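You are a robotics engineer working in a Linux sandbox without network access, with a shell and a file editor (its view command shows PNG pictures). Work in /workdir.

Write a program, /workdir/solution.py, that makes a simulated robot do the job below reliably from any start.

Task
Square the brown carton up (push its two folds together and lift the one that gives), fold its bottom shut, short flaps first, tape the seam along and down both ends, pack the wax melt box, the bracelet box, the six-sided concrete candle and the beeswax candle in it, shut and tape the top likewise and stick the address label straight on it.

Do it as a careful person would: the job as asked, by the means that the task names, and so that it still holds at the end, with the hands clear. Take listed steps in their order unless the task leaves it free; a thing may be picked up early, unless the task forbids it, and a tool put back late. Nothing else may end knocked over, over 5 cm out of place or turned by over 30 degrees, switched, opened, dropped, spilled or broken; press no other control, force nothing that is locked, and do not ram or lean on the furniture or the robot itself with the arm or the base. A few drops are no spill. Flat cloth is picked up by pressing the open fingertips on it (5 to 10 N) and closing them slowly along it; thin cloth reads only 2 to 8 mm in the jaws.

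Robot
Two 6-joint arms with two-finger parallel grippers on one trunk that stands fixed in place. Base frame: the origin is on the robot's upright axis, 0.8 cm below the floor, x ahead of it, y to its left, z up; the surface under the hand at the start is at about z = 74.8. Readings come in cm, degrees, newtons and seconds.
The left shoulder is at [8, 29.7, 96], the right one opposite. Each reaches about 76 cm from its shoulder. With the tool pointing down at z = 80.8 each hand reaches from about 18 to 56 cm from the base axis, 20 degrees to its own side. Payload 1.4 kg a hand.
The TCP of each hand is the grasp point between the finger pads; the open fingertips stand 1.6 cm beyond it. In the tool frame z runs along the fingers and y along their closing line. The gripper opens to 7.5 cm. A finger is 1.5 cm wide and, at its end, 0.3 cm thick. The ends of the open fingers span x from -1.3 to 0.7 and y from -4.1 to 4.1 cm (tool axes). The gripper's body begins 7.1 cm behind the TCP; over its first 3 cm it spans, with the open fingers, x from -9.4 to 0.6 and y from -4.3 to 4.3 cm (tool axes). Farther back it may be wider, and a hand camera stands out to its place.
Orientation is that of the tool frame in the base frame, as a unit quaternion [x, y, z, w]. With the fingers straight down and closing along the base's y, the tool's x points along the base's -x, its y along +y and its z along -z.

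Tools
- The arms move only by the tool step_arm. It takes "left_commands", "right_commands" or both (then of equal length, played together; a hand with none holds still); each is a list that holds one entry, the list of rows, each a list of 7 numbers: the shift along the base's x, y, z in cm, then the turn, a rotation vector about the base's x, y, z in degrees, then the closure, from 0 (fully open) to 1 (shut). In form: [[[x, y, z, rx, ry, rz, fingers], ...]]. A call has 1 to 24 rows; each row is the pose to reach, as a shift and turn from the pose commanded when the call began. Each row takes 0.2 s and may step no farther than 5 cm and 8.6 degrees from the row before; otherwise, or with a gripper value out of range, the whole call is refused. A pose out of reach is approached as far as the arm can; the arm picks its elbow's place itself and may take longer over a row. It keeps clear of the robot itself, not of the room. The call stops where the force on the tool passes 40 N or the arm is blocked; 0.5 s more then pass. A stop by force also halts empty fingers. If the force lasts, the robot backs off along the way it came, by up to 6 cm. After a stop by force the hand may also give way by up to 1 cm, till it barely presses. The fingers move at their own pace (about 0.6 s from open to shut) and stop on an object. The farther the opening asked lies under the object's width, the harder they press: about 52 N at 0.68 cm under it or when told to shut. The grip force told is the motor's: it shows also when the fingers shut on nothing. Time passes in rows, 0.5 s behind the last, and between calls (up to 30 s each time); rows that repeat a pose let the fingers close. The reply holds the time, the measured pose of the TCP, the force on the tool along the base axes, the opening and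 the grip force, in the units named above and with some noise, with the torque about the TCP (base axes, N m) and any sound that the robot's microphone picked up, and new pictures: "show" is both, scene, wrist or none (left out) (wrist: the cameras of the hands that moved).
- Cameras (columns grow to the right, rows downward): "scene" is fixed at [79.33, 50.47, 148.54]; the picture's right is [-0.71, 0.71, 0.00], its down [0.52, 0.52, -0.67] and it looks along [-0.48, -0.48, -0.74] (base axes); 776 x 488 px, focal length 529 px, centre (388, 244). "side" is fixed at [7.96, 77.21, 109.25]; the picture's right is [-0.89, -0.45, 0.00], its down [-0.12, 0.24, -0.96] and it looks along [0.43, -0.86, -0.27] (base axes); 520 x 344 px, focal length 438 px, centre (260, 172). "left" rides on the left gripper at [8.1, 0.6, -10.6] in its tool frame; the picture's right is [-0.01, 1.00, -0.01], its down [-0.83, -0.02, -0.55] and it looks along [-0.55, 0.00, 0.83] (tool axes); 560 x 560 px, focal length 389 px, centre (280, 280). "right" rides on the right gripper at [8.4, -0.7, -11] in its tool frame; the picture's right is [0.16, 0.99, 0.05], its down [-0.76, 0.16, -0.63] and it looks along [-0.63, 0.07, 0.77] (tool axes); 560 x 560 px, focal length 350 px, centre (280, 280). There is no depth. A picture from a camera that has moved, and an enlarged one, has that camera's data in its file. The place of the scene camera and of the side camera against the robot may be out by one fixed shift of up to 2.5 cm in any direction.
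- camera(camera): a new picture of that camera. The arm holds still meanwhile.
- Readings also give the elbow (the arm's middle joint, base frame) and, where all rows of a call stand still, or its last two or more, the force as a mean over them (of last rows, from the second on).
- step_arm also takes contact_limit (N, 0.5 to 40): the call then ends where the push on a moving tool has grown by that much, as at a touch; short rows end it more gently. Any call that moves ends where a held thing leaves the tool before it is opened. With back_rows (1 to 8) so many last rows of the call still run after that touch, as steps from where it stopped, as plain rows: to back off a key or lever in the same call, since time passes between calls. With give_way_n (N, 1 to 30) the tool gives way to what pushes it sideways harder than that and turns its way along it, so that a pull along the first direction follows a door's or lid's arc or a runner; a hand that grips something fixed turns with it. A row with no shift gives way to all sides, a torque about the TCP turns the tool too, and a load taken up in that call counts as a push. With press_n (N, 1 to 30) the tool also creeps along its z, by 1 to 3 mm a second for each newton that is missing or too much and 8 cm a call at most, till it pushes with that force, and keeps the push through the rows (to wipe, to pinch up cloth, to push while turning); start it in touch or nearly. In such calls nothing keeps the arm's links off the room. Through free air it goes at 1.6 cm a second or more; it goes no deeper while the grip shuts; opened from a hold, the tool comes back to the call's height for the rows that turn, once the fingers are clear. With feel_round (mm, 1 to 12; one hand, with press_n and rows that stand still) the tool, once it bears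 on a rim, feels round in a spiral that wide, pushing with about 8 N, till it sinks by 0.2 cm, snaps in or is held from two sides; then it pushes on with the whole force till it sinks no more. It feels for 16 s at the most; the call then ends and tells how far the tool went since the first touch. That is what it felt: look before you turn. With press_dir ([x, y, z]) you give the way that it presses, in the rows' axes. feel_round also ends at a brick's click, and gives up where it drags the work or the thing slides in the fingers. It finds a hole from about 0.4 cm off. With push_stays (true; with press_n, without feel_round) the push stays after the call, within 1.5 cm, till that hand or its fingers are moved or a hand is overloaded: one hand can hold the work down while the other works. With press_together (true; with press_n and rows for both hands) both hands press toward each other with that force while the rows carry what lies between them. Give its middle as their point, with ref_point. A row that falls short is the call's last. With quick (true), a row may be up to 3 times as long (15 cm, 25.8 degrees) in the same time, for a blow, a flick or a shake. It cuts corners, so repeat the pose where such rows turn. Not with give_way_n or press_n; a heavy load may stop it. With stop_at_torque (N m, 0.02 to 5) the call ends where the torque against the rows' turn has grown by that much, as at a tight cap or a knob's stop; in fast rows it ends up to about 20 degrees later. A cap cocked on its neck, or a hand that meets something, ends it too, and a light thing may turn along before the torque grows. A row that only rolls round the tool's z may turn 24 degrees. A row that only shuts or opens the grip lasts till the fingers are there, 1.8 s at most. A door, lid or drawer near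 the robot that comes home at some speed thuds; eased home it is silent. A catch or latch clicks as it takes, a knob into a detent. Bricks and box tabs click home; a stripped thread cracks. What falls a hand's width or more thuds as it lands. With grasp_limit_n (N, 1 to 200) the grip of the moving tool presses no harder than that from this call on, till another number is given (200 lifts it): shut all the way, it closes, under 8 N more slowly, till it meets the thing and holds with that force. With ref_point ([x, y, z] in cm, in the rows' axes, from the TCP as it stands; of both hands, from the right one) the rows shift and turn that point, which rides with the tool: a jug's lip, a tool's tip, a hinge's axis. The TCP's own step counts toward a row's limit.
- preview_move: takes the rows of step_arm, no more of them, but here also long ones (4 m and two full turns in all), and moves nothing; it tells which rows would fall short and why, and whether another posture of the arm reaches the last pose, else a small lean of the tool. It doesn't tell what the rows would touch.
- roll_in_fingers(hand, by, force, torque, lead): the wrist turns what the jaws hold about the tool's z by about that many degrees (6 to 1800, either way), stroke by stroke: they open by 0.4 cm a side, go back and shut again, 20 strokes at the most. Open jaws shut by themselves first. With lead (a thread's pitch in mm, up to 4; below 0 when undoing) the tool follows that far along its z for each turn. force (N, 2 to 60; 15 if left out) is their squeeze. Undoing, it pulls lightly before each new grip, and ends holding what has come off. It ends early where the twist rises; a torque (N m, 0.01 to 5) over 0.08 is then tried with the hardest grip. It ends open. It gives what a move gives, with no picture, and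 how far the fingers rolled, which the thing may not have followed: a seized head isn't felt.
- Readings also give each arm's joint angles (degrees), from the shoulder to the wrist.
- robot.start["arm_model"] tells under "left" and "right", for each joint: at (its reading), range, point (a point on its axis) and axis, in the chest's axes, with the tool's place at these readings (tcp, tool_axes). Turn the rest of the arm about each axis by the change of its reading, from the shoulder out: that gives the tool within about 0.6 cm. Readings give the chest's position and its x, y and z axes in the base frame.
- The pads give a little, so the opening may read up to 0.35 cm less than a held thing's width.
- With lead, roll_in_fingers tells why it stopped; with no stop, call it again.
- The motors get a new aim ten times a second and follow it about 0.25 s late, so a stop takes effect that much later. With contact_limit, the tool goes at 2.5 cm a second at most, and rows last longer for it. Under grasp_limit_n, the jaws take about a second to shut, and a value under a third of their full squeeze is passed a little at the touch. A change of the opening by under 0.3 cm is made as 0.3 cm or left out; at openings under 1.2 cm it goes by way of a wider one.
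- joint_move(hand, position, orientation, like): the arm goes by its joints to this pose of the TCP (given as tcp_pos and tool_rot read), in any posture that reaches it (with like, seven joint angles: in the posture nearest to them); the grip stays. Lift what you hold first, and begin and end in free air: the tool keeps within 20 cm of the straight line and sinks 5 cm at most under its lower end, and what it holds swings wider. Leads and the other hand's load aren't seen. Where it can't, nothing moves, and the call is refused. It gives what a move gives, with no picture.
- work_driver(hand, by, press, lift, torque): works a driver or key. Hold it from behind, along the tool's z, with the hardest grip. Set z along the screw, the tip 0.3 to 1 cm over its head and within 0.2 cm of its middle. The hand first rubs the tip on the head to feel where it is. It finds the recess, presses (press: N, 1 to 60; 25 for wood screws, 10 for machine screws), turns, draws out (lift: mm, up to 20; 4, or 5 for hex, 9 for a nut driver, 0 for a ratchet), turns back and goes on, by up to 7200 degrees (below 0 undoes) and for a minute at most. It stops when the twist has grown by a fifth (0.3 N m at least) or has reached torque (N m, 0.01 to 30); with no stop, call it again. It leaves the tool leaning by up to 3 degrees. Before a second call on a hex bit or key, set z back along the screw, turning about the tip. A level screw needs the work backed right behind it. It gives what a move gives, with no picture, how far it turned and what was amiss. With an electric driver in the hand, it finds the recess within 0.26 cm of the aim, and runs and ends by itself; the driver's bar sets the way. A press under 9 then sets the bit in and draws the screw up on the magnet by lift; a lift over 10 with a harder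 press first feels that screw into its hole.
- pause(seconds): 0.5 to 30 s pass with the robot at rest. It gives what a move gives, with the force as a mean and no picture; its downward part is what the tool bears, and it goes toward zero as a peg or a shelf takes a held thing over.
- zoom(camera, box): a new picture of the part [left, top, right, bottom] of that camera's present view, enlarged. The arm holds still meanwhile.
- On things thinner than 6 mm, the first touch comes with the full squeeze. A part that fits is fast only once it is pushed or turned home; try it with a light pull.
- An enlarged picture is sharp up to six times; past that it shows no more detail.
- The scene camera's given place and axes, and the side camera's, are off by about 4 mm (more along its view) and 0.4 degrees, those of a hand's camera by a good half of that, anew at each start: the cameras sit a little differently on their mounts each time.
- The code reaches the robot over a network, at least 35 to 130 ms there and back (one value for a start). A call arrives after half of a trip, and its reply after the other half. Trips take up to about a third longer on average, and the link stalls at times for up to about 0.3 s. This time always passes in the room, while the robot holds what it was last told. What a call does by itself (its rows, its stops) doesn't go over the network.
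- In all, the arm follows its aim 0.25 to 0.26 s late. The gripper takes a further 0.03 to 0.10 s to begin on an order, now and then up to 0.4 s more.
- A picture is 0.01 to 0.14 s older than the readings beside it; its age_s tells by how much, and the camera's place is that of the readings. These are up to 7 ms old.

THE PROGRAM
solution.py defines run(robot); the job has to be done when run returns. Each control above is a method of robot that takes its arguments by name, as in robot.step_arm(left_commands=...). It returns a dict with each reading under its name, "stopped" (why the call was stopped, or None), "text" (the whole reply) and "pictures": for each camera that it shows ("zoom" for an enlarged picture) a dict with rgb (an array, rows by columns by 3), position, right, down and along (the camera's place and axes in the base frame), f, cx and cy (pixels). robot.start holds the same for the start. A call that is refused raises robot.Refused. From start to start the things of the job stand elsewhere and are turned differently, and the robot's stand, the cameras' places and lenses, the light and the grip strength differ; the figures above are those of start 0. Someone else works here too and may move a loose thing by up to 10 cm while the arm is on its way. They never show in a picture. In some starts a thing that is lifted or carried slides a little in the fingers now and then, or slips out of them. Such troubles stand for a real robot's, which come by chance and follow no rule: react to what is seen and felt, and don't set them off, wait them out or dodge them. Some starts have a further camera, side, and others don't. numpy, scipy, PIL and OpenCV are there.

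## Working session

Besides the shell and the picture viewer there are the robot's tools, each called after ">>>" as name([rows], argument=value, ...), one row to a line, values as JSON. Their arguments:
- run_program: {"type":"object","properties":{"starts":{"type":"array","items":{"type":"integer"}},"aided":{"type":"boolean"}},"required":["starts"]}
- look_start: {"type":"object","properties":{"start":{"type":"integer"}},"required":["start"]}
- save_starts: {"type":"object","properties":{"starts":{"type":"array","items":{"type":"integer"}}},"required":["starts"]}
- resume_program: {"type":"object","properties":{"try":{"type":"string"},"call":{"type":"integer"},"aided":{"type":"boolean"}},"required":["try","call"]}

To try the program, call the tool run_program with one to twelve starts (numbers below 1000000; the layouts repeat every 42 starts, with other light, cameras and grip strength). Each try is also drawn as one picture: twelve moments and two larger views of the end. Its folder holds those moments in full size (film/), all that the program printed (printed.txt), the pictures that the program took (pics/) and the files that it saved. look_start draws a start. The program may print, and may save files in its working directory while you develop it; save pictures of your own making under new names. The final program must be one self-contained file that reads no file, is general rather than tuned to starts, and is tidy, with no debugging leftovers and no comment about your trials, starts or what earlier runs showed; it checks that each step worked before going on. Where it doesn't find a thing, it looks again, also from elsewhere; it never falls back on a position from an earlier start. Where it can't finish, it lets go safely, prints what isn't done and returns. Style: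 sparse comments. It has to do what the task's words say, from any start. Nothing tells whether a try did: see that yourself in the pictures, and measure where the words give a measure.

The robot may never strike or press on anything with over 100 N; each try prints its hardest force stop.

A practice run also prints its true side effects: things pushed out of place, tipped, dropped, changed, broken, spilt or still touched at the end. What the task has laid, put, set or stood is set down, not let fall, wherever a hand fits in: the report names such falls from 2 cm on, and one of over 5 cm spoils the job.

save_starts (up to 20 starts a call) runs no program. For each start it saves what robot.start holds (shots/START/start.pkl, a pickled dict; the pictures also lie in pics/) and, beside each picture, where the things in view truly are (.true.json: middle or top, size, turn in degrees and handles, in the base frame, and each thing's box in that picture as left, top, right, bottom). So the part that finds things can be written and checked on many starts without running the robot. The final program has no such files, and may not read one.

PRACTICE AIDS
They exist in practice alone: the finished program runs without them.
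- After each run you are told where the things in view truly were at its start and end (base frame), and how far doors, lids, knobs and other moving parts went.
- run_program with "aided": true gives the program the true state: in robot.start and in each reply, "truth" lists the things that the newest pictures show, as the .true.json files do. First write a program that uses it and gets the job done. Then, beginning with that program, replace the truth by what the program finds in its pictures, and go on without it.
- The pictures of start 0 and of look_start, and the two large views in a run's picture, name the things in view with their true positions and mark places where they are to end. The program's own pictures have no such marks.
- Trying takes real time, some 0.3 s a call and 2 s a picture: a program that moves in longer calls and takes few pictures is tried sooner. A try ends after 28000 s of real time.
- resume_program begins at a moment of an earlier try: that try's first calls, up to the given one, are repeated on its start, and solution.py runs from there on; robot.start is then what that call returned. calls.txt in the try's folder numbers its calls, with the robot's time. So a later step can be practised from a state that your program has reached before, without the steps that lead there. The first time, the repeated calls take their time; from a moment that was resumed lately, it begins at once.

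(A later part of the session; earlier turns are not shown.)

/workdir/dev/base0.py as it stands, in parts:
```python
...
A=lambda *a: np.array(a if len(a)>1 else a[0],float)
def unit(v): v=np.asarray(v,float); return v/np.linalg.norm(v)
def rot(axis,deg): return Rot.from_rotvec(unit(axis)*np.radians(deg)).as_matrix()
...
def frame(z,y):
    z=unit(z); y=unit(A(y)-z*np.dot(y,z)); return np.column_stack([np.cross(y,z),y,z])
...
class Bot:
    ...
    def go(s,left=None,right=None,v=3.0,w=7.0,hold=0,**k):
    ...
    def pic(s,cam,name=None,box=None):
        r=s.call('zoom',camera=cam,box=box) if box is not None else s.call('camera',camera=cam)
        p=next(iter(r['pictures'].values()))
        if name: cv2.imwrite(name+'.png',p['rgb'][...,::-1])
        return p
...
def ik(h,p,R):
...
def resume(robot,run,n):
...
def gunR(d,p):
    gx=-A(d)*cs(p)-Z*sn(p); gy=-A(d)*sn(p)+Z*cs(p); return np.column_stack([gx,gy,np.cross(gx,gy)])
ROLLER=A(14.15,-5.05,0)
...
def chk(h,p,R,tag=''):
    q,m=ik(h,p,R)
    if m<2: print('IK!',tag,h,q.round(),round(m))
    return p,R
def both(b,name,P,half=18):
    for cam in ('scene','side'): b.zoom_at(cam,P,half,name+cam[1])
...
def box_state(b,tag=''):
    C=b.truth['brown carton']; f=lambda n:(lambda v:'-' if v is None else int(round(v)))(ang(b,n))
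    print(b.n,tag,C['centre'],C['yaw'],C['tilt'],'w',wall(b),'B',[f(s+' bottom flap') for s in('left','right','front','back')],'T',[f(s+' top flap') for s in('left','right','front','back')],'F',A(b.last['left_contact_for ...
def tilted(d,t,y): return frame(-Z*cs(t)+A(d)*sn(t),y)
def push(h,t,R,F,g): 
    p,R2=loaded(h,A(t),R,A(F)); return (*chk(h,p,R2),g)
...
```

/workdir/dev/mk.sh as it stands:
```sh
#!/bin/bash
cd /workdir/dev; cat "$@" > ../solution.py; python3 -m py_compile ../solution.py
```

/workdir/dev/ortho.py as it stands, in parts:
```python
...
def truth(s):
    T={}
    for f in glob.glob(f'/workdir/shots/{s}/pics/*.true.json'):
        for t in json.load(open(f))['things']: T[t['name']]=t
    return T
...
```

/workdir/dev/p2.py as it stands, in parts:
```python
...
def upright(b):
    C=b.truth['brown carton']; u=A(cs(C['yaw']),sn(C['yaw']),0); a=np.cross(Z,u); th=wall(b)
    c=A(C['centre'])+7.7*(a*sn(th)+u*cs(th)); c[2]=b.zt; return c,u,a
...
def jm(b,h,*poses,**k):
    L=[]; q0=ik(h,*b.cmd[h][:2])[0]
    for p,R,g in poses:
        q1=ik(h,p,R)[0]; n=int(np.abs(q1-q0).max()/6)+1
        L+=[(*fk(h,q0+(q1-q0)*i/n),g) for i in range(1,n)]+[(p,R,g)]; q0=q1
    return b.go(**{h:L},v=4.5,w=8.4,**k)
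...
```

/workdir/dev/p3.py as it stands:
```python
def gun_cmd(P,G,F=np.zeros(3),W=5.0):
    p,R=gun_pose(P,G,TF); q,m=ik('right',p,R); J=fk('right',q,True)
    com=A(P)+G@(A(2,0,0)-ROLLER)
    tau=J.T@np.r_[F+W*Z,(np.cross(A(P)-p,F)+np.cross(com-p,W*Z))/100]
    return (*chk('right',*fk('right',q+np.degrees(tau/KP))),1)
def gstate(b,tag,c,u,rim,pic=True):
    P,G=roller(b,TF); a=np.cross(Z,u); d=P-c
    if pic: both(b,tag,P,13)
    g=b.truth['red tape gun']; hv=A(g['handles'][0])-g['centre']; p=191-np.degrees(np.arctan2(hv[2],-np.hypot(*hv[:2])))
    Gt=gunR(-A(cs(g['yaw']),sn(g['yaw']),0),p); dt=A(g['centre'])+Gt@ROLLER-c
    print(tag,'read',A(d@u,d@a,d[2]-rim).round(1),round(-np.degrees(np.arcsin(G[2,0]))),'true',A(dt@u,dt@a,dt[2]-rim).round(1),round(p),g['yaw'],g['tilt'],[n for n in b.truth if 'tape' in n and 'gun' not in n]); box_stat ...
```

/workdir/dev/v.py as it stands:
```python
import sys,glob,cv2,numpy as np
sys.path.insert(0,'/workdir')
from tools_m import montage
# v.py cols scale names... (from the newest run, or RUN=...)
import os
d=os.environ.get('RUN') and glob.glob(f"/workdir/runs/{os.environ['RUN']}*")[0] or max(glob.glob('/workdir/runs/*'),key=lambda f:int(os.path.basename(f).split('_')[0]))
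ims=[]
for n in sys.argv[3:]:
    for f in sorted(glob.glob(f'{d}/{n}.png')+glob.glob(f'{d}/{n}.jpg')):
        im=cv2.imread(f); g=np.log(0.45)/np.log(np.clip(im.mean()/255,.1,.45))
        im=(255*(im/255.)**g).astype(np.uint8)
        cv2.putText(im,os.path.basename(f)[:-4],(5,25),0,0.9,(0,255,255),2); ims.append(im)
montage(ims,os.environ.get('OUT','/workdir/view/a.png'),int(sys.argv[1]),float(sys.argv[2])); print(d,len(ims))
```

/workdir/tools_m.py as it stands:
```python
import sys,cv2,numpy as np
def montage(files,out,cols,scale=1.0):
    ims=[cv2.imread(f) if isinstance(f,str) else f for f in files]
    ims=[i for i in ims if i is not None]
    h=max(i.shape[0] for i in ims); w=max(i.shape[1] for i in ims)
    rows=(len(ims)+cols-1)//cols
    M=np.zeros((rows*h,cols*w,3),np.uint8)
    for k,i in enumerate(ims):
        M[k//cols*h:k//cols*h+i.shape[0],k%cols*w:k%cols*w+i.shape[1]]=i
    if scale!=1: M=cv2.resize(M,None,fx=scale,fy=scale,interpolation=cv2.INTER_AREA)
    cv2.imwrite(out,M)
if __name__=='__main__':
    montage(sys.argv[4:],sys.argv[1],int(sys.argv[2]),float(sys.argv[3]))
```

View /workdir/view/a.png

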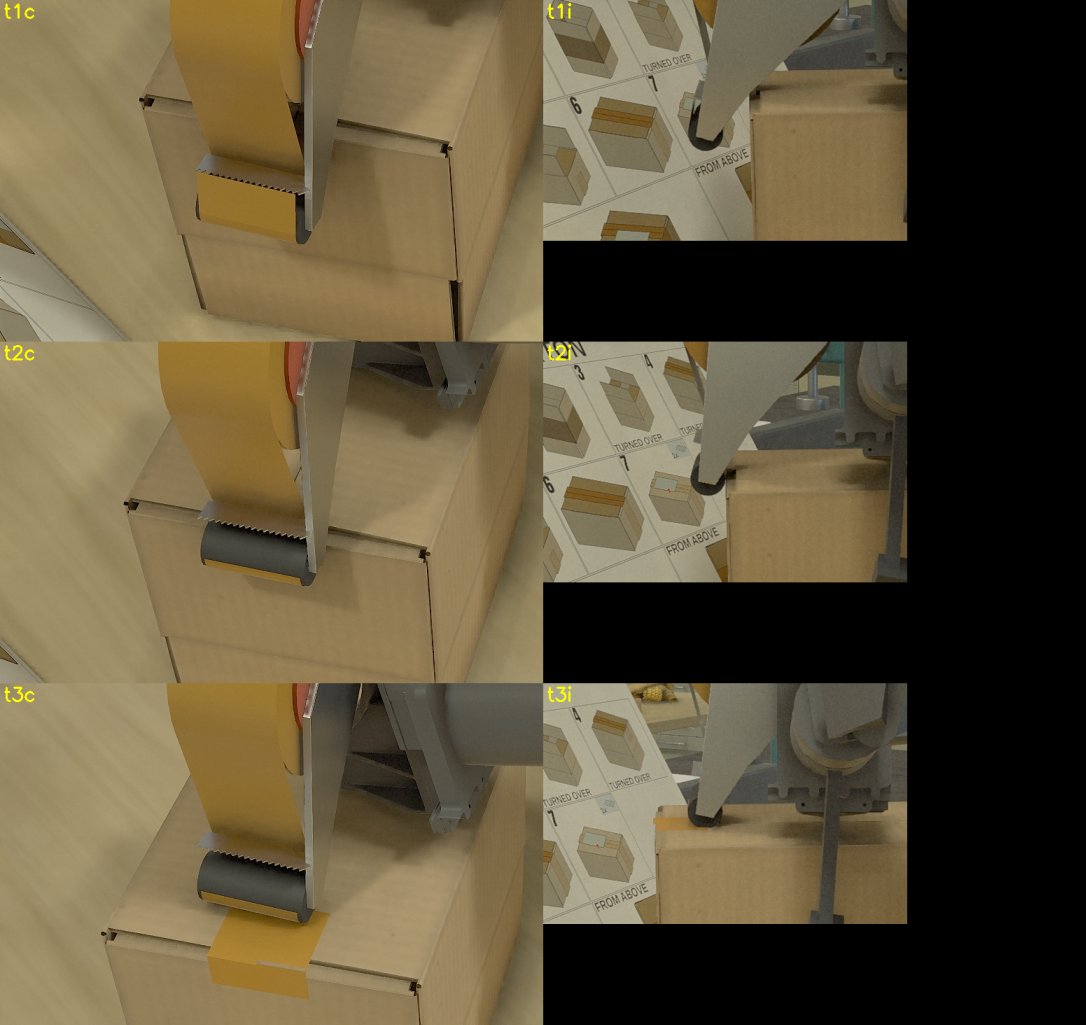

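```bash
cd /workdir
cat > dev/e15.py <<'E'
def run(robot):
    b=resume(robot,'041',102); b.zt=74.8; rim=18.4
    c,u,a=upright(b)
    G=lambda s,z,p,Fs=0,Fz=0:gun_cmd(c+s*u+(rim+z+.3)*Z,gunR(u,p),Fs*u-Fz*Z,4)
    L=lambda s,z,F=0,t=75,sl=1.5,g=1:push('left',c+(s-7.6)*a+(rim+z)*Z+sl*u,tilted(a,t,-u),-F*Z,g)
    def st(tag,*L,pic=True,**k):
        r=b.go(right=[G(*x) for x in L],v=.6,w=3,hold=2,**k); gstate(b,tag,c,u,rim,pic)
    b.go(left=[L(9.6,1),L(2,1,0,60,-1),L(2,.4,10,60,-1)],v=1.5,hold=1); box_state(b,'left')
    st('t0',(3,1.3,42,3,7),pic=False)
    st('t1',(10.3,1.3,35,3,6))
    st('t2',(11.5,.7,32,0,6),(11.9,-.5,30,-3,4),(11.9,-3,30,-4,3))
    st('t3',(11.9,-3,45,-4,0),pic=False)
    st('t4',(11.9,-3,55,-4,0),pic=False)
    st('t5',(12.4,-3,65,-4,0),pic=False)
    st('t6',(12.8,-3,75,-4,3))
    st('t7',(15,-3,75,0,0))
E
dev/mk.sh base0.py geo.py p1.py p2.py p3.py e15.py
```

```text
(no output)
```

>>> resume_program(try="041_start0", call=102, aided=true)

```text
start 0: the program ran to its end; ended at 339 s after 17 calls; force stops 0; side effects: parcel carton front bottom is still touched; parcel tape gun is still touched; picture: runs/042_start0/film.png
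truly, at the start (base frame, cm): brown carton middle [42.5, 2.2, 75.0], turned -105.0 degrees; wax melt box middle [27.2, 27.2, 76.1], turned -126.0 degrees; brown carton inside top [37.9, 3.4, 82.6], turned -105.0 degrees; bracelet box middle [52.2, 29.0, 76.2], turned 141.0 degrees; six-sided concrete candle middle [38.9, 31.5, 77.0], turned 159.0 degrees; beeswax candle middle [33.1, 36.9, 78.6], turned -90.0 degrees; address label middle [43.3, -48.4, 82.3], turned -105.0 degrees; brown carton back bottom flap middle [29.7, -9.9, 75.9], turned to 0.0 degrees (shut 90.0, open 0.0); brown carton right bottom flap middle [29.3, -12.9, 75.2], turned to -0.0 degrees (shut 90.0, open 0.0); brown carton back wall middle [38.6, -12.3, 75.9], turned to 178.0 degrees (shut 90.0, open 0.0); brown carton front bottom flap middle [33.7, 4.5, 75.0], turned to 0.0 degrees (shut 90.0, open 0.0); brown carton left bottom flap middle [34.8, 7.4, 75.6], turned to 0.0 degrees (shut 90.0, open 0.0); brown carton left wall middle [43.3, 5.1, 75.6], turned to 2.0 degrees (shut 90.0, open 0.0); brown carton back top flap middle [47.4, -14.7, 75.9], turned to 0.0 degrees (shut 90.0, open 0.0); brown carton front top flap middle [51.3, -0.2, 75.0], turned to 0.0 degrees (shut 90.0, open 0.0); brown carton left top flap middle [51.7, 2.8, 75.6], turned to 0.0 degrees (shut 90.0, open 0.0)
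truly, at the end (base frame, cm): brown carton middle [40.1, 7.5, 87.7], turned -147.0 degrees; wax melt box middle [27.2, 27.2, 76.1], turned -126.0 degrees; brown carton inside top [44.3, 1.1, 92.4], turned -147.0 degrees; bracelet box middle [52.8, 29.5, 76.2], turned 143.0 degrees; six-sided concrete candle middle [38.9, 31.5, 77.0], turned 159.0 degrees; beeswax candle middle [33.1, 36.9, 78.6], turned -90.0 degrees; address label middle [43.3, -48.4, 82.3], turned -105.0 degrees; brown carton front bottom flap middle [42.2, 4.3, 93.0], turned to 90.3 degrees (shut 90.0, open 0.0); red tape gun middle [31.6, -6.6, 105.2], turned 28.0 degrees; brown carton right bottom flap middle [38.7, -2.6, 92.6], turned to 90.0 degrees (shut 90.0, open 0.0); brown carton left bottom flap middle [50.2, 4.9, 92.6], turned to 90.0 degrees (shut 90.0, open 0.0); brown carton back bottom flap middle [46.7, -2.0, 93.0], turned to 90.2 degrees (shut 90.0, open 0.0); brown carton right wall middle [35.6, -4.7, 87.7], turned to 91.1 degrees (shut 90.0, open 0.0); brown carton left wall middle [53.4, 7.1, 87.7], turned to 91.1 degrees (shut 90.0, open 0.0); brown carton front top flap middle [40.2, 7.2, 78.5], turned to 4.1 degrees (shut 90.0, open 0.0); brown carton back wall middle [48.8, -5.2, 87.7], turned to 88.9 degrees (shut 90.0, open 0.0)
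truly, parts that move: brown carton back bottom flap turns from 90 (shut) to 0 (open) degrees: 0 at the start, 0 to 90.3 on the way, 90.2 at the end; brown carton right bottom flap turns from 90 (shut) to 0 (open) degrees: -0 at the start, -0 to 90 on the way, 90 at the end; brown carton back wall turns from 90 (shut) to 0 (open) degrees: 178 at the start, 88.8 to 178 on the way, 88.9 at the end; brown carton front bottom flap turns from 90 (shut) to 0 (open) degrees: 0 at the start, 0 to 90.3 on the way, 90.3 at the end; brown carton left bottom flap turns from 90 (shut) to 0 (open) degrees: 0 at the start, 0 to 90 on the way, 90 at the end; brown carton left wall turns from 90 (shut) to 0 (open) degrees: 2 at the start, 2 to 91.2 on the way, 91.1 at the end; brown carton back top flap turns from 90 (shut) to 0 (open) degrees: 0 at the start, 0 to 0 on the way, 0 at the end; brown carton front top flap turns from 90 (shut) to 0 (open) degrees: 0 at the start, 0 to 4.6 on the way, 4.1 at the end
103 left [39.5, 6.8, 87.7] -149.0 90 w 91.1 B [90, 90, 90, 90] T ['-', '-', 2, '-'] F [-0. -0. 10.] [1. 1. 3.]
104 !! heard rip, rip, rip
t0 read [ 3.8 -0.8  1. ] 44 true [ 3.3 -0.2  1. ] 42 31.0 89 []
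104  [39.5, 6.8, 87.7] -149.0 90 w 91.1 B [90, 90, 90, 90] T ['-', '-', 2, '-'] F [ 0. -1. 10.] [4. 2. 5.]
105 !! heard rip, rip
t1 read [12.5 -1.2 -0.5] 41 true [13.8  0.4 -2.9] 44 28.0 89 []
107  [39.6, 6.8, 87.7] -149.0 90 w 91.1 B [90, 90, 90, 90] T ['-', '-', 2, '-'] F [-1. -1. 10.] [ 1. -1. -2.]
t2 read [12.1  1.2 -4.4] 32 true [11.9  1.4 -4.8] 31 27.0 85 []
110  [39.6, 6.8, 87.7] -149.0 90 w 91.1 B [90, 90, 90, 90] T ['-', '-', 2, '-'] F [ 0. -1. 10.] [ 0. -1. -1.]
t3 read [10.9 -0.2 -2.1] 42 true [11.   0.4 -2.7] 42 29.0 87 []
111  [40.2, 7.2, 87.7] -147.0 90 w 91.1 B [90, 90, 90, 90] T ['-', '-', 2, '-'] F [ 1. -1.  9.] [-7. -0. -8.]
t4 read [10.9 -0.3 -2. ] 52 true [11.2  0.3 -2.6] 52 29.0 87 []
112  [40.3, 7.2, 87.7] -147.0 90 w 91.1 B [90, 90, 90, 90] T ['-', '-', 2, '-'] F [-0. -0.  9.] [-7. -1. -7.]
113 !! heard snap
t5 read [10.9 -0.4 -2.1] 61 true [11.   0.1 -2.5] 61 29.0 87 []
113  [40.3, 7.2, 87.7] -147.0 90 w 91.1 B [90, 90, 90, 90] T ['-', '-', 2, '-'] F [-1. -0.  9.] [-8. -0. -9.]
t6 read [11.3 -0.9 -2. ] 71 true [11.4 -0.1 -2.3] 71 31.0 89 []
116  [40.1, 7.5, 87.7] -147.0 90 w 91.1 B [90, 90, 90, 90] T ['-', '-', 5, '-'] F [-1. -1.  8.] [-8. -4. -1.]
IK!  right [16.  6. 88. 87. 39. 67.] -2
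t7 read [14.7 -0.6 -2.7] 74 true [14.6 -0.3 -3. ] 73 28.0 88 []
119  [40.1, 7.5, 87.7] -147.0 90 w 91.1 B [90, 90, 90, 90] T ['-', '-', 4, '-'] F [-1. -1.  9.] [ 8. -0. -1.]
```

```bash
cd /workdir; python3 dev/v.py 4 0.55 't?c' 't?i'
```

```text
/workdir/runs/042_start0 8
```

View /workdir/view/a.png

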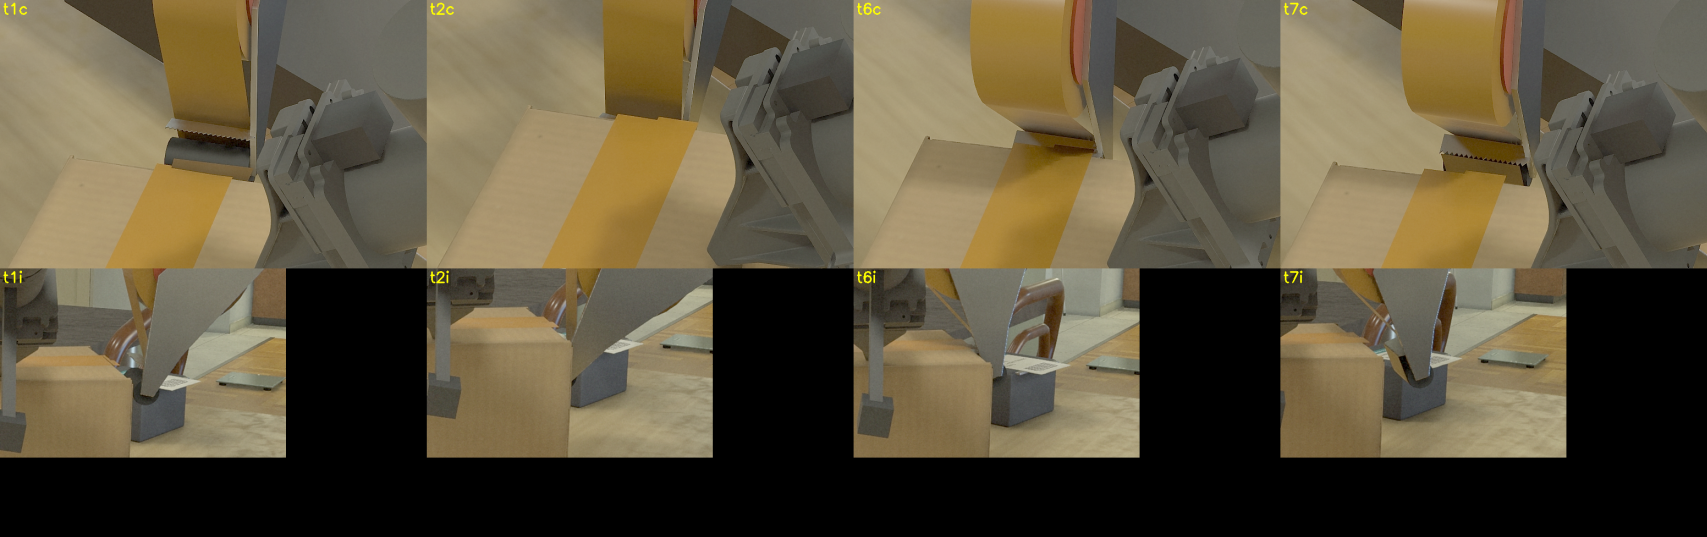

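```bash
cd /workdir
cat >> dev/p3.py <<'E'
def put_gun(b,g,yaw):
    G0=rot(Z,yaw); P=A(g)+G0@ROLLER
    jm(b,'right',gun_cmd(P+Z*20,G0,W=4),gun_cmd(P+Z*3,G0,W=4))
    b.go(right=[gun_cmd(P+.3*Z,G0,W=4),gun_cmd(P,G0,W=0)],v=.6,hold=2); b.go(right=(None,None,.3))
    b.go(right=(b.cmd['right'][0]+Z*12,None,None))
def lookR(eye,P):
    z=unit(A(P)-eye); y=unit(np.cross(Z,z)); R=rot(y,33.5)@frame(z,y); return eye-R@A(8.2,0,-10.8),R,0
E
cat > dev/e15.py <<'E'
def run(robot):
    b=resume(robot,'042',117); b.zt=74.8; rim=18.4
    c,u,a=upright(b)
    b.go(right=gun_cmd(c+15*u+a*10+20*Z,gunR(u,45)))
    put_gun(b,[40.4,-32.9,77.7],29); box_state(b)
    b.go(left=(b.cmd['left'][0]+Z*9-a*9,None,None))
    p,R,g=lookR(A(19,-17,95),c+10*u+12*Z); jm(b,'right',(*chk('right',p,R),g),hold=2)
    b.pic('right','r'); b.pic('right','rz',[180,130,400,350]); both(b,'s',c+Z*12,20); box_state(b); print(b.truth['red tape gun'])
E
dev/mk.sh base0.py geo.py p1.py p2.py p3.py e15.py; python3 - <<'E'
exec(open('/workdir/solution.py').read())
for e in ((19,-17,95),(20,-17,100),(22,-22,100),(20,-20,104)):
    p,R,g=lookR(A(e),A(35.6,-4.7,87)); print(p,ik('right',p,R))
E
```

```text
[29.39 -9.3  90.93] (array([ 42.69, -10.09, 134.52,  20.4 ,  93.55,   5.03]), np.float64(15.484070921805028))
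[29.27 -9.69 93.32] (array([ 41.37,  -2.71, 118.44,  40.99,  91.23,   2.86]), np.float64(31.555290958219132))
[ 29.48 -12.49  93.87] (array([ 34.82,  -8.29, 122.7 ,  40.66,  82.65, -15.38]), np.float64(27.297721893281647))
[ 28.01 -12.14  96.38] (array([ 38.83,  -5.02, 112.72,  53.76,  88.21,  -5.33]), np.float64(31.23901895949902))
```

>>> resume_program(try="042_start0", call=117, aided=true)

```text
start 0: the program ran to its end; ended at 357 s after 12 calls; force stops 0; side effects: none; picture: runs/043_start0/film.png
truly, at the start (base frame, cm): brown carton middle [42.5, 2.2, 75.0], turned -105.0 degrees; wax melt box middle [27.2, 27.2, 76.1], turned -126.0 degrees; brown carton inside top [37.9, 3.4, 82.6], turned -105.0 degrees; bracelet box middle [52.2, 29.0, 76.2], turned 141.0 degrees; six-sided concrete candle middle [38.9, 31.5, 77.0], turned 159.0 degrees; beeswax candle middle [33.1, 36.9, 78.6], turned -90.0 degrees; address label middle [43.3, -48.4, 82.3], turned -105.0 degrees; brown carton back bottom flap middle [29.7, -9.9, 75.9], turned to 0.0 degrees (shut 90.0, open 0.0); brown carton right bottom flap middle [29.3, -12.9, 75.2], turned to -0.0 degrees (shut 90.0, open 0.0); brown carton back wall middle [38.6, -12.3, 75.9], turned to 178.0 degrees (shut 90.0, open 0.0); brown carton front bottom flap middle [33.7, 4.5, 75.0], turned to 0.0 degrees (shut 90.0, open 0.0); brown carton left bottom flap middle [34.8, 7.4, 75.6], turned to 0.0 degrees (shut 90.0, open 0.0); brown carton left wall middle [43.3, 5.1, 75.6], turned to 2.0 degrees (shut 90.0, open 0.0); brown carton back top flap middle [47.4, -14.7, 75.9], turned to 0.0 degrees (shut 90.0, open 0.0); brown carton front top flap middle [51.3, -0.2, 75.0], turned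 to 0.0 degrees (shut 90.0, open 0.0); brown carton left top flap middle [51.7, 2.8, 75.6], turned to 0.0 degrees (shut 90.0, open 0.0)
truly, at the end (base frame, cm): brown carton middle [40.3, 7.2, 87.7], turned -147.0 degrees; wax melt box middle [27.2, 27.2, 76.1], turned -126.0 degrees; brown carton inside top [44.5, 0.8, 92.4], turned -147.0 degrees; bracelet box middle [52.8, 29.5, 76.2], turned 143.0 degrees; six-sided concrete candle middle [38.9, 31.5, 77.0], turned 159.0 degrees; beeswax candle middle [33.1, 36.9, 78.6], turned -90.0 degrees; address label middle [43.3, -48.4, 82.3], turned -105.0 degrees; brown carton right wall middle [35.7, -5.0, 87.7], turned to 91.1 degrees (shut 90.0, open 0.0); brown carton right bottom flap middle [38.9, -2.8, 92.6], turned to 90.0 degrees (shut 90.0, open 0.0); brown carton right top flap middle [35.7, -5.0, 78.9], turned to 0.0 degrees (shut 90.0, open 0.0); brown carton front bottom flap middle [42.4, 4.0, 93.0], turned to 90.3 degrees (shut 90.0, open 0.0); brown carton back bottom flap middle [46.9, -2.3, 93.0], turned to 90.1 degrees (shut 90.0, open 0.0); brown carton back wall middle [49.0, -5.4, 87.7], turned to 88.9 degrees (shut 90.0, open 0.0); brown carton left bottom flap middle [50.4, 4.6, 92.6], turned to 90.0 degrees (shut 90.0, open 0.0); brown carton front top flap middle [40.3, 7.1, 78.5], turned to 1.6 degrees (shut 90.0, open 0.0); brown carton back top flap middle [49.0, -5.5, 78.5], turned to -0.2 degrees (shut 90.0, open 0.0)
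truly, parts that move: brown carton back bottom flap turns from 90 (shut) to 0 (open) degrees: 0 at the start, 0 to 90.3 on the way, 90.1 at the end; brown carton right bottom flap turns from 90 (shut) to 0 (open) degrees: -0 at the start, -0 to 90 on the way, 90 at the end; brown carton back wall turns from 90 (shut) to 0 (open) degrees: 178 at the start, 88.9 to 178 on the way, 88.9 at the end; brown carton front bottom flap turns from 90 (shut) to 0 (open) degrees: 0 at the start, 0 to 90.3 on the way, 90.3 at the end; brown carton left bottom flap turns from 90 (shut) to 0 (open) degrees: 0 at the start, 0 to 90 on the way, 90 at the end; brown carton left wall turns from 90 (shut) to 0 (open) degrees: 2 at the start, 2 to 91.1 on the way, 91.1 at the end; brown carton back top flap turns from 90 (shut) to 0 (open) degrees: 0 at the start, -0.2 to 0 on the way, -0.2 at the end; brown carton front top flap turns from 90 (shut) to 0 (open) degrees: 0 at the start, 0 to 4.6 on the way, 1.6 at the end
IK!  right [-16.   3.  97. 107.  29.   5.] -22
118 !! right hand out of reach, approached as far as the arm can row 3 (row 3: joint 4 at its end (1 is at the shoulder); short by 2.9 cm and 6.0 degrees)
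STOPPED None
123  [40.1, 7.5, 87.7] -147.0 90 w 91.1 B [90, 90, 90, 90] T ['-', '-', 4, '-'] F [ 0. -1. 10.] [ 1.  1. -3.]
129  [40.3, 7.2, 87.7] -147.0 90 w 91.1 B [90, 90, 90, 90] T ['-', 0, 2, 0] F [-1. -2. -4.] [5. 3. 2.]
{'name': 'red tape gun', 'centre': [40.0, -32.5, 77.7], 'size': [30.7, 12.5, 5.8], 'yaw': 37.0, 'tilt': 0, 'foot_top_z': [74.8, 80.6], 'handles': [[33.5, -39.4, 77.7]]}
```

```bash
cd /workdir; python3 dev/v.py 3 0.8 'r' 's?'
```

```text
/workdir/runs/043_start0 3
```

View /workdir/view/a.png

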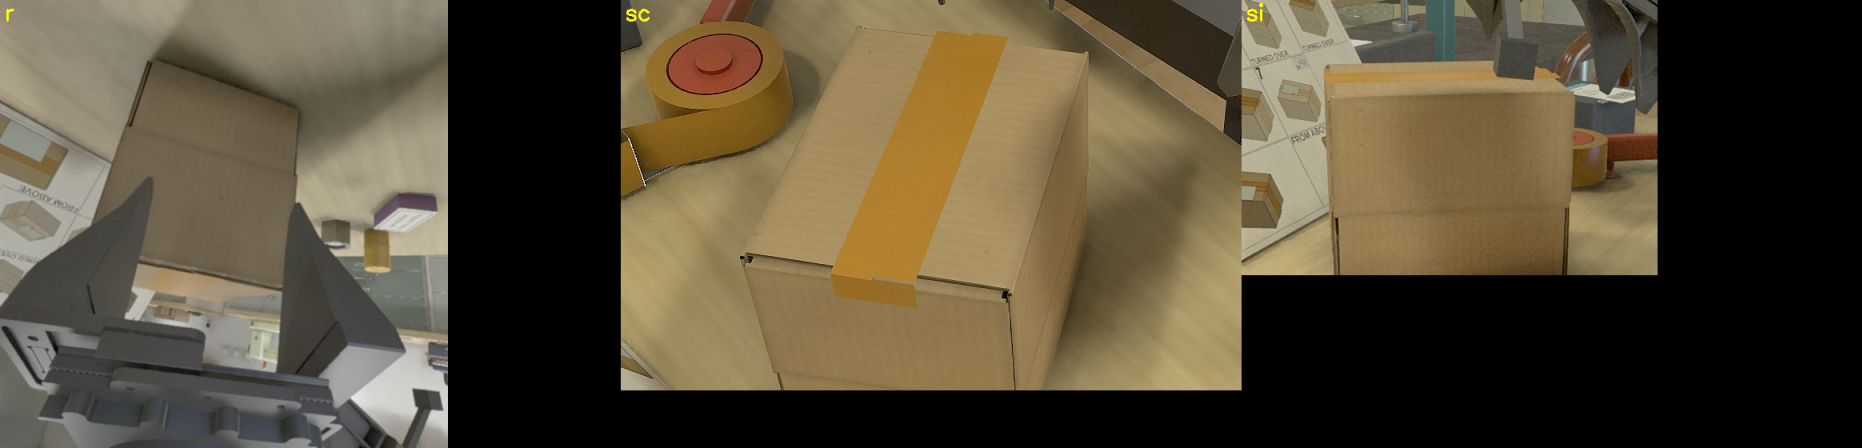

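```bash
cd /workdir; sed -i 's/,\[n for n in b.truth if .tape. in n and .gun. not in n\]); box_state(b)/,"box",round((upright(b)[0]-c)@u,1),round((upright(b)[0]-c)@a,1),b.truth["brown carton"]["yaw"],"F",(A(u,a,Z)@b.last["right_contact_force"]).round())/' dev/p3.py
cat > dev/e15.py <<'E'
def run(robot):
    b=resume(robot,'042',104); b.zt=74.8; rim=18.4
    c,u,a=upright(b)
    G=lambda s,z,p,Fs=0,Fz=0:gun_cmd(c+s*u+(rim+z+.3)*Z,gunR(u,p),Fs*u-Fz*Z,4)
    def st(tag,*L,pic=False,**k):
        r=b.go(right=[G(*x) for x in L],v=.4,w=3,hold=3,**k); gstate(b,tag,c,u,rim,pic)
        if pic: b.pic('right',tag+'r')
    st('t0',(9,1.3,22,0,5))
    st('t1',(10,1.3,20,0,5))
    st('t2',(10.7,1.3,20,0,5))
    st('t3',(11.4,.8,20,-1,4))
    st('t4',(11.8,0,20,-3,2))
    st('t5',(11.8,-1.5,20,-4,2))
    st('t6',(11.8,-4.5,20,-4,2),pic=True)
    st('t7',(11.8,-4.5,35,-3,2))
    st('t8',(11.8,-4.5,45,-3,2))
    st('t9',(12,-4.5,55,-3,2),pic=True)
    st('ta',(12.4,-4.5,65,-3,2))
    st('tb',(16,-4.5,60),(15,8,45),pic=True)
E
dev/mk.sh base0.py geo.py p1.py p2.py p3.py e15.py
```

```text
(no output)
```

>>> resume_program(try="042_start0", call=104, aided=true)

```text
start 0: the program ran to its end; ended at 363 s after 23 calls; force stops 0; side effects: parcel carton front bottom is still touched; parcel tape gun is still touched; picture: runs/044_start0/film.png
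truly, at the start (base frame, cm): brown carton middle [42.5, 2.2, 75.0], turned -105.0 degrees; wax melt box middle [27.2, 27.2, 76.1], turned -126.0 degrees; brown carton inside top [37.9, 3.4, 82.6], turned -105.0 degrees; bracelet box middle [52.2, 29.0, 76.2], turned 141.0 degrees; six-sided concrete candle middle [38.9, 31.5, 77.0], turned 159.0 degrees; beeswax candle middle [33.1, 36.9, 78.6], turned -90.0 degrees; address label middle [43.3, -48.4, 82.3], turned -105.0 degrees; brown carton back bottom flap middle [29.7, -9.9, 75.9], turned to 0.0 degrees (shut 90.0, open 0.0); brown carton right bottom flap middle [29.3, -12.9, 75.2], turned to -0.0 degrees (shut 90.0, open 0.0); brown carton back wall middle [38.6, -12.3, 75.9], turned to 178.0 degrees (shut 90.0, open 0.0); brown carton front bottom flap middle [33.7, 4.5, 75.0], turned to 0.0 degrees (shut 90.0, open 0.0); brown carton left bottom flap middle [34.8, 7.4, 75.6], turned to 0.0 degrees (shut 90.0, open 0.0); brown carton left wall middle [43.3, 5.1, 75.6], turned to 2.0 degrees (shut 90.0, open 0.0); brown carton back top flap middle [47.4, -14.7, 75.9], turned to 0.0 degrees (shut 90.0, open 0.0); brown carton front top flap middle [51.3, -0.2, 75.0], turned to 0.0 degrees (shut 90.0, open 0.0); brown carton left top flap middle [51.7, 2.8, 75.6], turned to 0.0 degrees (shut 90.0, open 0.0)
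truly, at the end (base frame, cm): brown carton middle [41.1, 8.8, 87.7], turned -146.0 degrees; wax melt box middle [27.2, 27.2, 76.1], turned -126.0 degrees; brown carton inside top [45.4, 2.4, 92.4], turned -146.0 degrees; bracelet box middle [52.8, 29.5, 76.2], turned 143.0 degrees; six-sided concrete candle middle [38.9, 31.5, 77.0], turned 159.0 degrees; beeswax candle middle [33.1, 36.9, 78.6], turned -90.0 degrees; address label middle [43.3, -48.4, 82.3], turned -105.0 degrees; brown carton front bottom flap middle [43.2, 5.6, 93.0], turned to 90.3 degrees (shut 90.0, open 0.0); red tape gun middle [25.2, -11.3, 113.9], turned 22.0 degrees; brown carton back bottom flap middle [47.9, -0.6, 93.0], turned to 90.1 degrees (shut 90.0, open 0.0); brown carton left bottom flap middle [51.3, 6.3, 92.6], turned to 90.0 degrees (shut 90.0, open 0.0); brown carton right wall middle [36.7, -3.5, 87.7], turned to 91.1 degrees (shut 90.0, open 0.0); brown carton left wall middle [54.4, 8.5, 87.7], turned to 91.1 degrees (shut 90.0, open 0.0); brown carton front top flap middle [41.3, 8.5, 78.5], turned to 4.7 degrees (shut 90.0, open 0.0); brown carton back wall middle [50.0, -3.7, 87.7], turned to 88.9 degrees (shut 90.0, open 0.0); brown carton right top flap middle [36.7, -3.5, 78.9], turned to 0.0 degrees (shut 90.0, open 0.0)
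truly, parts that move: brown carton back bottom flap turns from 90 (shut) to 0 (open) degrees: 0 at the start, 0 to 90.3 on the way, 90.1 at the end; brown carton right bottom flap turns from 90 (shut) to 0 (open) degrees: -0 at the start, -0 to 90 on the way, 90 at the end; brown carton back wall turns from 90 (shut) to 0 (open) degrees: 178 at the start, 88.9 to 178 on the way, 88.9 at the end; brown carton front bottom flap turns from 90 (shut) to 0 (open) degrees: 0 at the start, 0 to 90.3 on the way, 90.3 at the end; brown carton left bottom flap turns from 90 (shut) to 0 (open) degrees: 0 at the start, 0 to 90 on the way, 90 at the end; brown carton left wall turns from 90 (shut) to 0 (open) degrees: 2 at the start, 2 to 91.1 on the way, 91.1 at the end; brown carton back top flap turns from 90 (shut) to 0 (open) degrees: 0 at the start, 0 to 0 on the way, 0 at the end; brown carton front top flap turns from 90 (shut) to 0 (open) degrees: 0 at the start, 0 to 5.9 on the way, 4.7 at the end
105 !! heard rip, rip, rip
t0 read [9.1 0.1 1.1] 23 true [8.8 0.3 1.1] 21 30.0 87 box 0.0 0.0 -149.0 F [-3.  1.  2.]
IK!  right [ -1. -38. 149.  39.  18.  50.] 1
107 !! heard rip
t1 read [9.9 0.1 1.1] 20 true [9.7 0.2 0.9] 19 30.0 87 box 0.0 0.0 -149.0 F [-3.  2.  2.]
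IK!  right [ -3. -38. 148.  45.  17.  46.] 2
t2 read [10.6 -0.   1.1] 20 true [10.3  0.3  1.1] 18 30.0 87 box 0.0 0.0 -149.0 F [-2. -1. -1.]
IK!  right [ -5. -38. 148.  48.  15.  39.] 2
t3 read [11.7 -0.4  0.5] 21 true [11.4 -0.2  0.3] 19 31.0 88 box 0.0 0.0 -149.0 F [ 1. -1.  2.]
IK!  right [ -6. -38. 149.  48.  13.  34.] 1
t4 read [11.9 -0.6  0.4] 20 true [11.6 -0.3  0.3] 18 31.0 88 box 0.0 0.0 -149.0 F [ 3. -1.  3.]
IK!  right [ -6. -37. 152.  43.  13.  33.] -2
t5 read [11.4 -0.9  0.6] 17 true [11.3 -0.5  0.4] 15 32.0 89 box -0.3 -0.0 -148.0 F [4. 1. 3.]
IK!  right [ -6. -34. 158.  34.  13.  33.] -8
t6 read [10.7 -1.4  0. ] 12 true [10.5 -1.3  0.5] 369 34.0 89 box -0.9 -0.3 -148.0 F [ 5. -0.  6.]
t7 read [ 9.7 -2.   0.3] 25 true [ 9.4 -1.5  0.4] 23 35.0 90 box -2.2 -0.7 -146.0 F [ 4. -1.  3.]
t8 read [ 9.1 -2.5  0.4] 34 true [ 8.8 -1.9  0.2] 33 36.0 90 box -2.8 -1.0 -146.0 F [6. 0. 3.]
t9 read [ 9.  -3.4  0.5] 44 true [ 8.8 -1.7  0.4] 43 36.0 91 box -2.8 -1.0 -146.0 F [ 9. -0.  6.]
ta read [10.3  0.2 -3.6] 61 true [10.2  1.4 -3.7] 59 19.0 82 box -2.8 -0.9 -146.0 F [ 0.  0. -2.]
IK!  right [  4. -21. 100.  89.  26.  48.] -4
124 !! heard snap
tb read [15.3  0.1  7.5] 46 true [15.4  1.5  7.1] 45 22.0 83 box -2.8 -0.9 -146.0 F [-0. -1. -8.]
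```

```bash
cd /workdir; python3 dev/v.py 3 0.7 't?i' 't?r'
```

```text
/workdir/runs/044_start0 6
```

View /workdir/view/a.png

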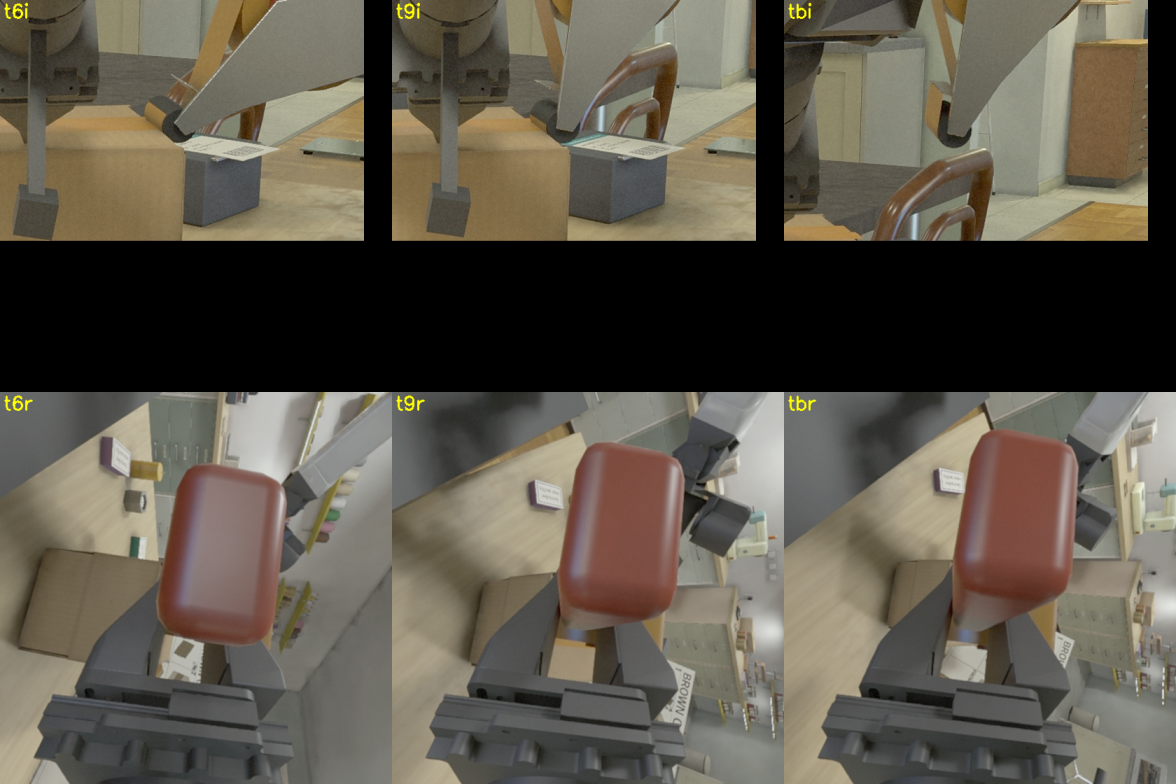

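```bash
cd /workdir; cat > dev/e15.py <<'E'
def run(robot):
    b=resume(robot,'042',104); b.zt=74.8; rim=18.4
    c,u,a=upright(b)
    G=lambda s,z,p,Fs=0,Fz=0:gun_cmd(c+s*u+(rim+z+.3)*Z,gunR(u,p),Fs*u-Fz*Z,4)
    def st(tag,*L,pic=False,**k):
        r=b.go(right=[G(*x) for x in L],v=.4,w=3,hold=3,**k); gstate(b,tag,c,u,rim,pic)
    st('t0',(9.5,1.3,25,0,5))
    st('t1',(10.7,1.3,25,0,2))
    st('t2',(12.6,1,25,0,0))
    st('t3',(12.6,-1.2,25,0,0))
    st('t4',(11.8,-1.2,25,-3,0))
    st('t5',(11.8,-3,25,-3,1))
    st('t6',(11.8,-5,25,-3,2),pic=True)
    st('t7',(11.8,-5,35,-2,1))
    st('t8',(12.4,-5,45,-2,1))
    st('t9',(13.2,-5,55,-2,1),pic=True)
    st('ta',(15,-5,55))
    st('tb',(18,-5,55))
    st('tc',(18,2,50))
    put_gun(b,[40.4,-32.9,77.7],29); box_state(b)
    b.go(left=(b.cmd['left'][0]+Z*9-a*9,None,None))
    p,R,g=lookR(A(19,-17,95),c+10*u+12*Z); jm(b,'right',(*chk('right',p,R),g),hold=2)
    b.pic('right','r'); both(b,'s',c+Z*12,20)
E
dev/mk.sh base0.py geo.py p1.py p2.py p3.py e15.py
```

```text
(no output)
```

>>> resume_program(try="042_start0", call=104, aided=true)

```text
start 0: the program ran to its end; ended at 374 s after 27 calls; force stops 0; side effects: none; picture: runs/045_start0/film.png
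truly, at the start (base frame, cm): brown carton middle [42.5, 2.2, 75.0], turned -105.0 degrees; wax melt box middle [27.2, 27.2, 76.1], turned -126.0 degrees; brown carton inside top [37.9, 3.4, 82.6], turned -105.0 degrees; bracelet box middle [52.2, 29.0, 76.2], turned 141.0 degrees; six-sided concrete candle middle [38.9, 31.5, 77.0], turned 159.0 degrees; beeswax candle middle [33.1, 36.9, 78.6], turned -90.0 degrees; address label middle [43.3, -48.4, 82.3], turned -105.0 degrees; brown carton back bottom flap middle [29.7, -9.9, 75.9], turned to 0.0 degrees (shut 90.0, open 0.0); brown carton right bottom flap middle [29.3, -12.9, 75.2], turned to -0.0 degrees (shut 90.0, open 0.0); brown carton back wall middle [38.6, -12.3, 75.9], turned to 178.0 degrees (shut 90.0, open 0.0); brown carton front bottom flap middle [33.7, 4.5, 75.0], turned to 0.0 degrees (shut 90.0, open 0.0); brown carton left bottom flap middle [34.8, 7.4, 75.6], turned to 0.0 degrees (shut 90.0, open 0.0); brown carton left wall middle [43.3, 5.1, 75.6], turned to 2.0 degrees (shut 90.0, open 0.0); brown carton back top flap middle [47.4, -14.7, 75.9], turned to 0.0 degrees (shut 90.0, open 0.0); brown carton front top flap middle [51.3, -0.2, 75.0], turned to 0.0 degrees (shut 90.0, open 0.0); brown carton left top flap middle [51.7, 2.8, 75.6], turned to 0.0 degrees (shut 90.0, open 0.0)
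truly, at the end (base frame, cm): brown carton middle [39.6, 6.8, 87.7], turned -148.0 degrees; wax melt box middle [27.2, 27.2, 76.1], turned -126.0 degrees; brown carton inside top [43.6, 0.3, 92.4], turned -148.0 degrees; bracelet box middle [52.8, 29.5, 76.2], turned 143.0 degrees; six-sided concrete candle middle [38.9, 31.5, 77.0], turned 159.0 degrees; beeswax candle middle [33.1, 36.9, 78.6], turned -90.0 degrees; address label middle [43.3, -48.4, 82.3], turned -105.0 degrees; brown carton right wall middle [34.6, -5.3, 87.7], turned to 91.1 degrees (shut 90.0, open 0.0); brown carton right bottom flap middle [37.8, -3.2, 92.6], turned to 90.0 degrees (shut 90.0, open 0.0); brown carton right top flap middle [34.6, -5.2, 78.9], turned to 0.0 degrees (shut 90.0, open 0.0); brown carton front bottom flap middle [41.6, 3.5, 93.0], turned to 90.3 degrees (shut 90.0, open 0.0); brown carton back bottom flap middle [45.9, -2.9, 93.0], turned to 90.1 degrees (shut 90.0, open 0.0); brown carton back wall middle [47.9, -6.1, 87.7], turned to 88.9 degrees (shut 90.0, open 0.0); brown carton left bottom flap middle [49.6, 3.9, 92.6], turned to 90.0 degrees (shut 90.0, open 0.0); brown carton back top flap middle [47.9, -6.1, 78.5], turned to 0.2 degrees (shut 90.0, open 0.0); brown carton front top flap middle [39.6, 6.7, 78.5], turned to 1.7 degrees (shut 90.0, open 0.0)
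truly, parts that move: brown carton back bottom flap turns from 90 (shut) to 0 (open) degrees: 0 at the start, 0 to 90.3 on the way, 90.1 at the end; brown carton right bottom flap turns from 90 (shut) to 0 (open) degrees: -0 at the start, -0 to 90 on the way, 90 at the end; brown carton back wall turns from 90 (shut) to 0 (open) degrees: 178 at the start, 88.9 to 178 on the way, 88.9 at the end; brown carton front bottom flap turns from 90 (shut) to 0 (open) degrees: 0 at the start, 0 to 90.3 on the way, 90.3 at the end; brown carton left bottom flap turns from 90 (shut) to 0 (open) degrees: 0 at the start, 0 to 90 on the way, 90 at the end; brown carton left wall turns from 90 (shut) to 0 (open) degrees: 2 at the start, 2 to 91.1 on the way, 91.1 at the end; brown carton back top flap turns from 90 (shut) to 0 (open) degrees: 0 at the start, 0 to 0.2 on the way, 0.2 at the end; brown carton front top flap turns from 90 (shut) to 0 (open) degrees: 0 at the start, 0 to 1.7 on the way, 1.7 at the end
105 !! heard rip, rip, rip
106 !! heard rip
t0 read [9.6 0.  1.1] 25 true [9.3 0.3 1. ] 24 30.0 87 box 0.0 0.0 -149.0 F [-3.  1.  3.]
t1 read [10.7  0.1  1.3] 25 true [10.4  0.5  1. ] 24 29.0 87 box 0.0 0.0 -149.0 F [-3.  3.  0.]
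t2 read [13.   0.   0.4] 26 true [12.7  0.5 -0. ] 25 29.0 87 box 0.0 0.0 -149.0 F [ 1. -4. -7.]
t3 read [13.  -0.1 -1.6] 26 true [12.6  0.5 -1.9] 24 29.0 87 box 0.0 0.0 -149.0 F [ 0.  4. -1.]
t4 read [12.2 -0.5 -1.1] 26 true [12.1  0.2 -1.9] 26 30.0 88 box 0.0 0.0 -149.0 F [ 3.  4. -1.]
IK!  right [ -3. -35. 150.  41.  15.  39.] 0
t5 read [12.2 -0.5 -3.2] 26 true [12.1  0.1 -3.9] 26 30.0 88 box -0.2 0.0 -148.0 F [ 5. -1. -4.]
IK!  right [ -3. -33. 154.  36.  16.  40.] -4
t6 read [12.2 -0.1 -5.3] 26 true [12.1  0.3 -5.9] 26 30.0 88 box -0.2 0.0 -148.0 F [ 2.  1. -1.]
t7 read [12.1 -0.2 -5. ] 35 true [12.   0.2 -5.5] 35 30.0 88 box -0.2 0.0 -148.0 F [ 3. -4. -8.]
t8 read [12.1 -0.2 -4.7] 44 true [12.1  0.4 -5.2] 43 29.0 87 box -0.2 0.0 -148.0 F [ 4. -3. -7.]
t9 read [12.2 -0.1 -4.3] 53 true [12.1  0.4 -4.7] 52 29.0 87 box -0.2 0.0 -148.0 F [ 4. -4. -8.]
ta read [15.1 -0.3 -4.7] 55 true [15.   0.2 -5.1] 54 29.0 88 box -0.2 0.0 -148.0 F [-4.  3. -1.]
121 !! heard snap
tb read [18.1 -0.2 -4.9] 55 true [18.   0.1 -5.2] 54 29.0 88 box -0.2 0.0 -148.0 F [-4.  1. -1.]
IK!  right [  2. -24. 112.  87.  29.  44.] -2
tc read [18.6  0.2  1.5] 51 true [18.5  0.5  1.1] 50 28.0 87 box -0.2 0.0 -148.0 F [ 1. -2. -8.]
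126  [39.6, 6.8, 87.7] -148.0 90 w 91.1 B [90, 90, 90, 90] T ['-', '-', 2, '-'] F [-1. -0. 10.] [ 0. -1. -3.]
```

```bash
cd /workdir; python3 dev/v.py 4 0.7 't?i' 'r' sc
```

```text
/workdir/runs/045_start0 4
```

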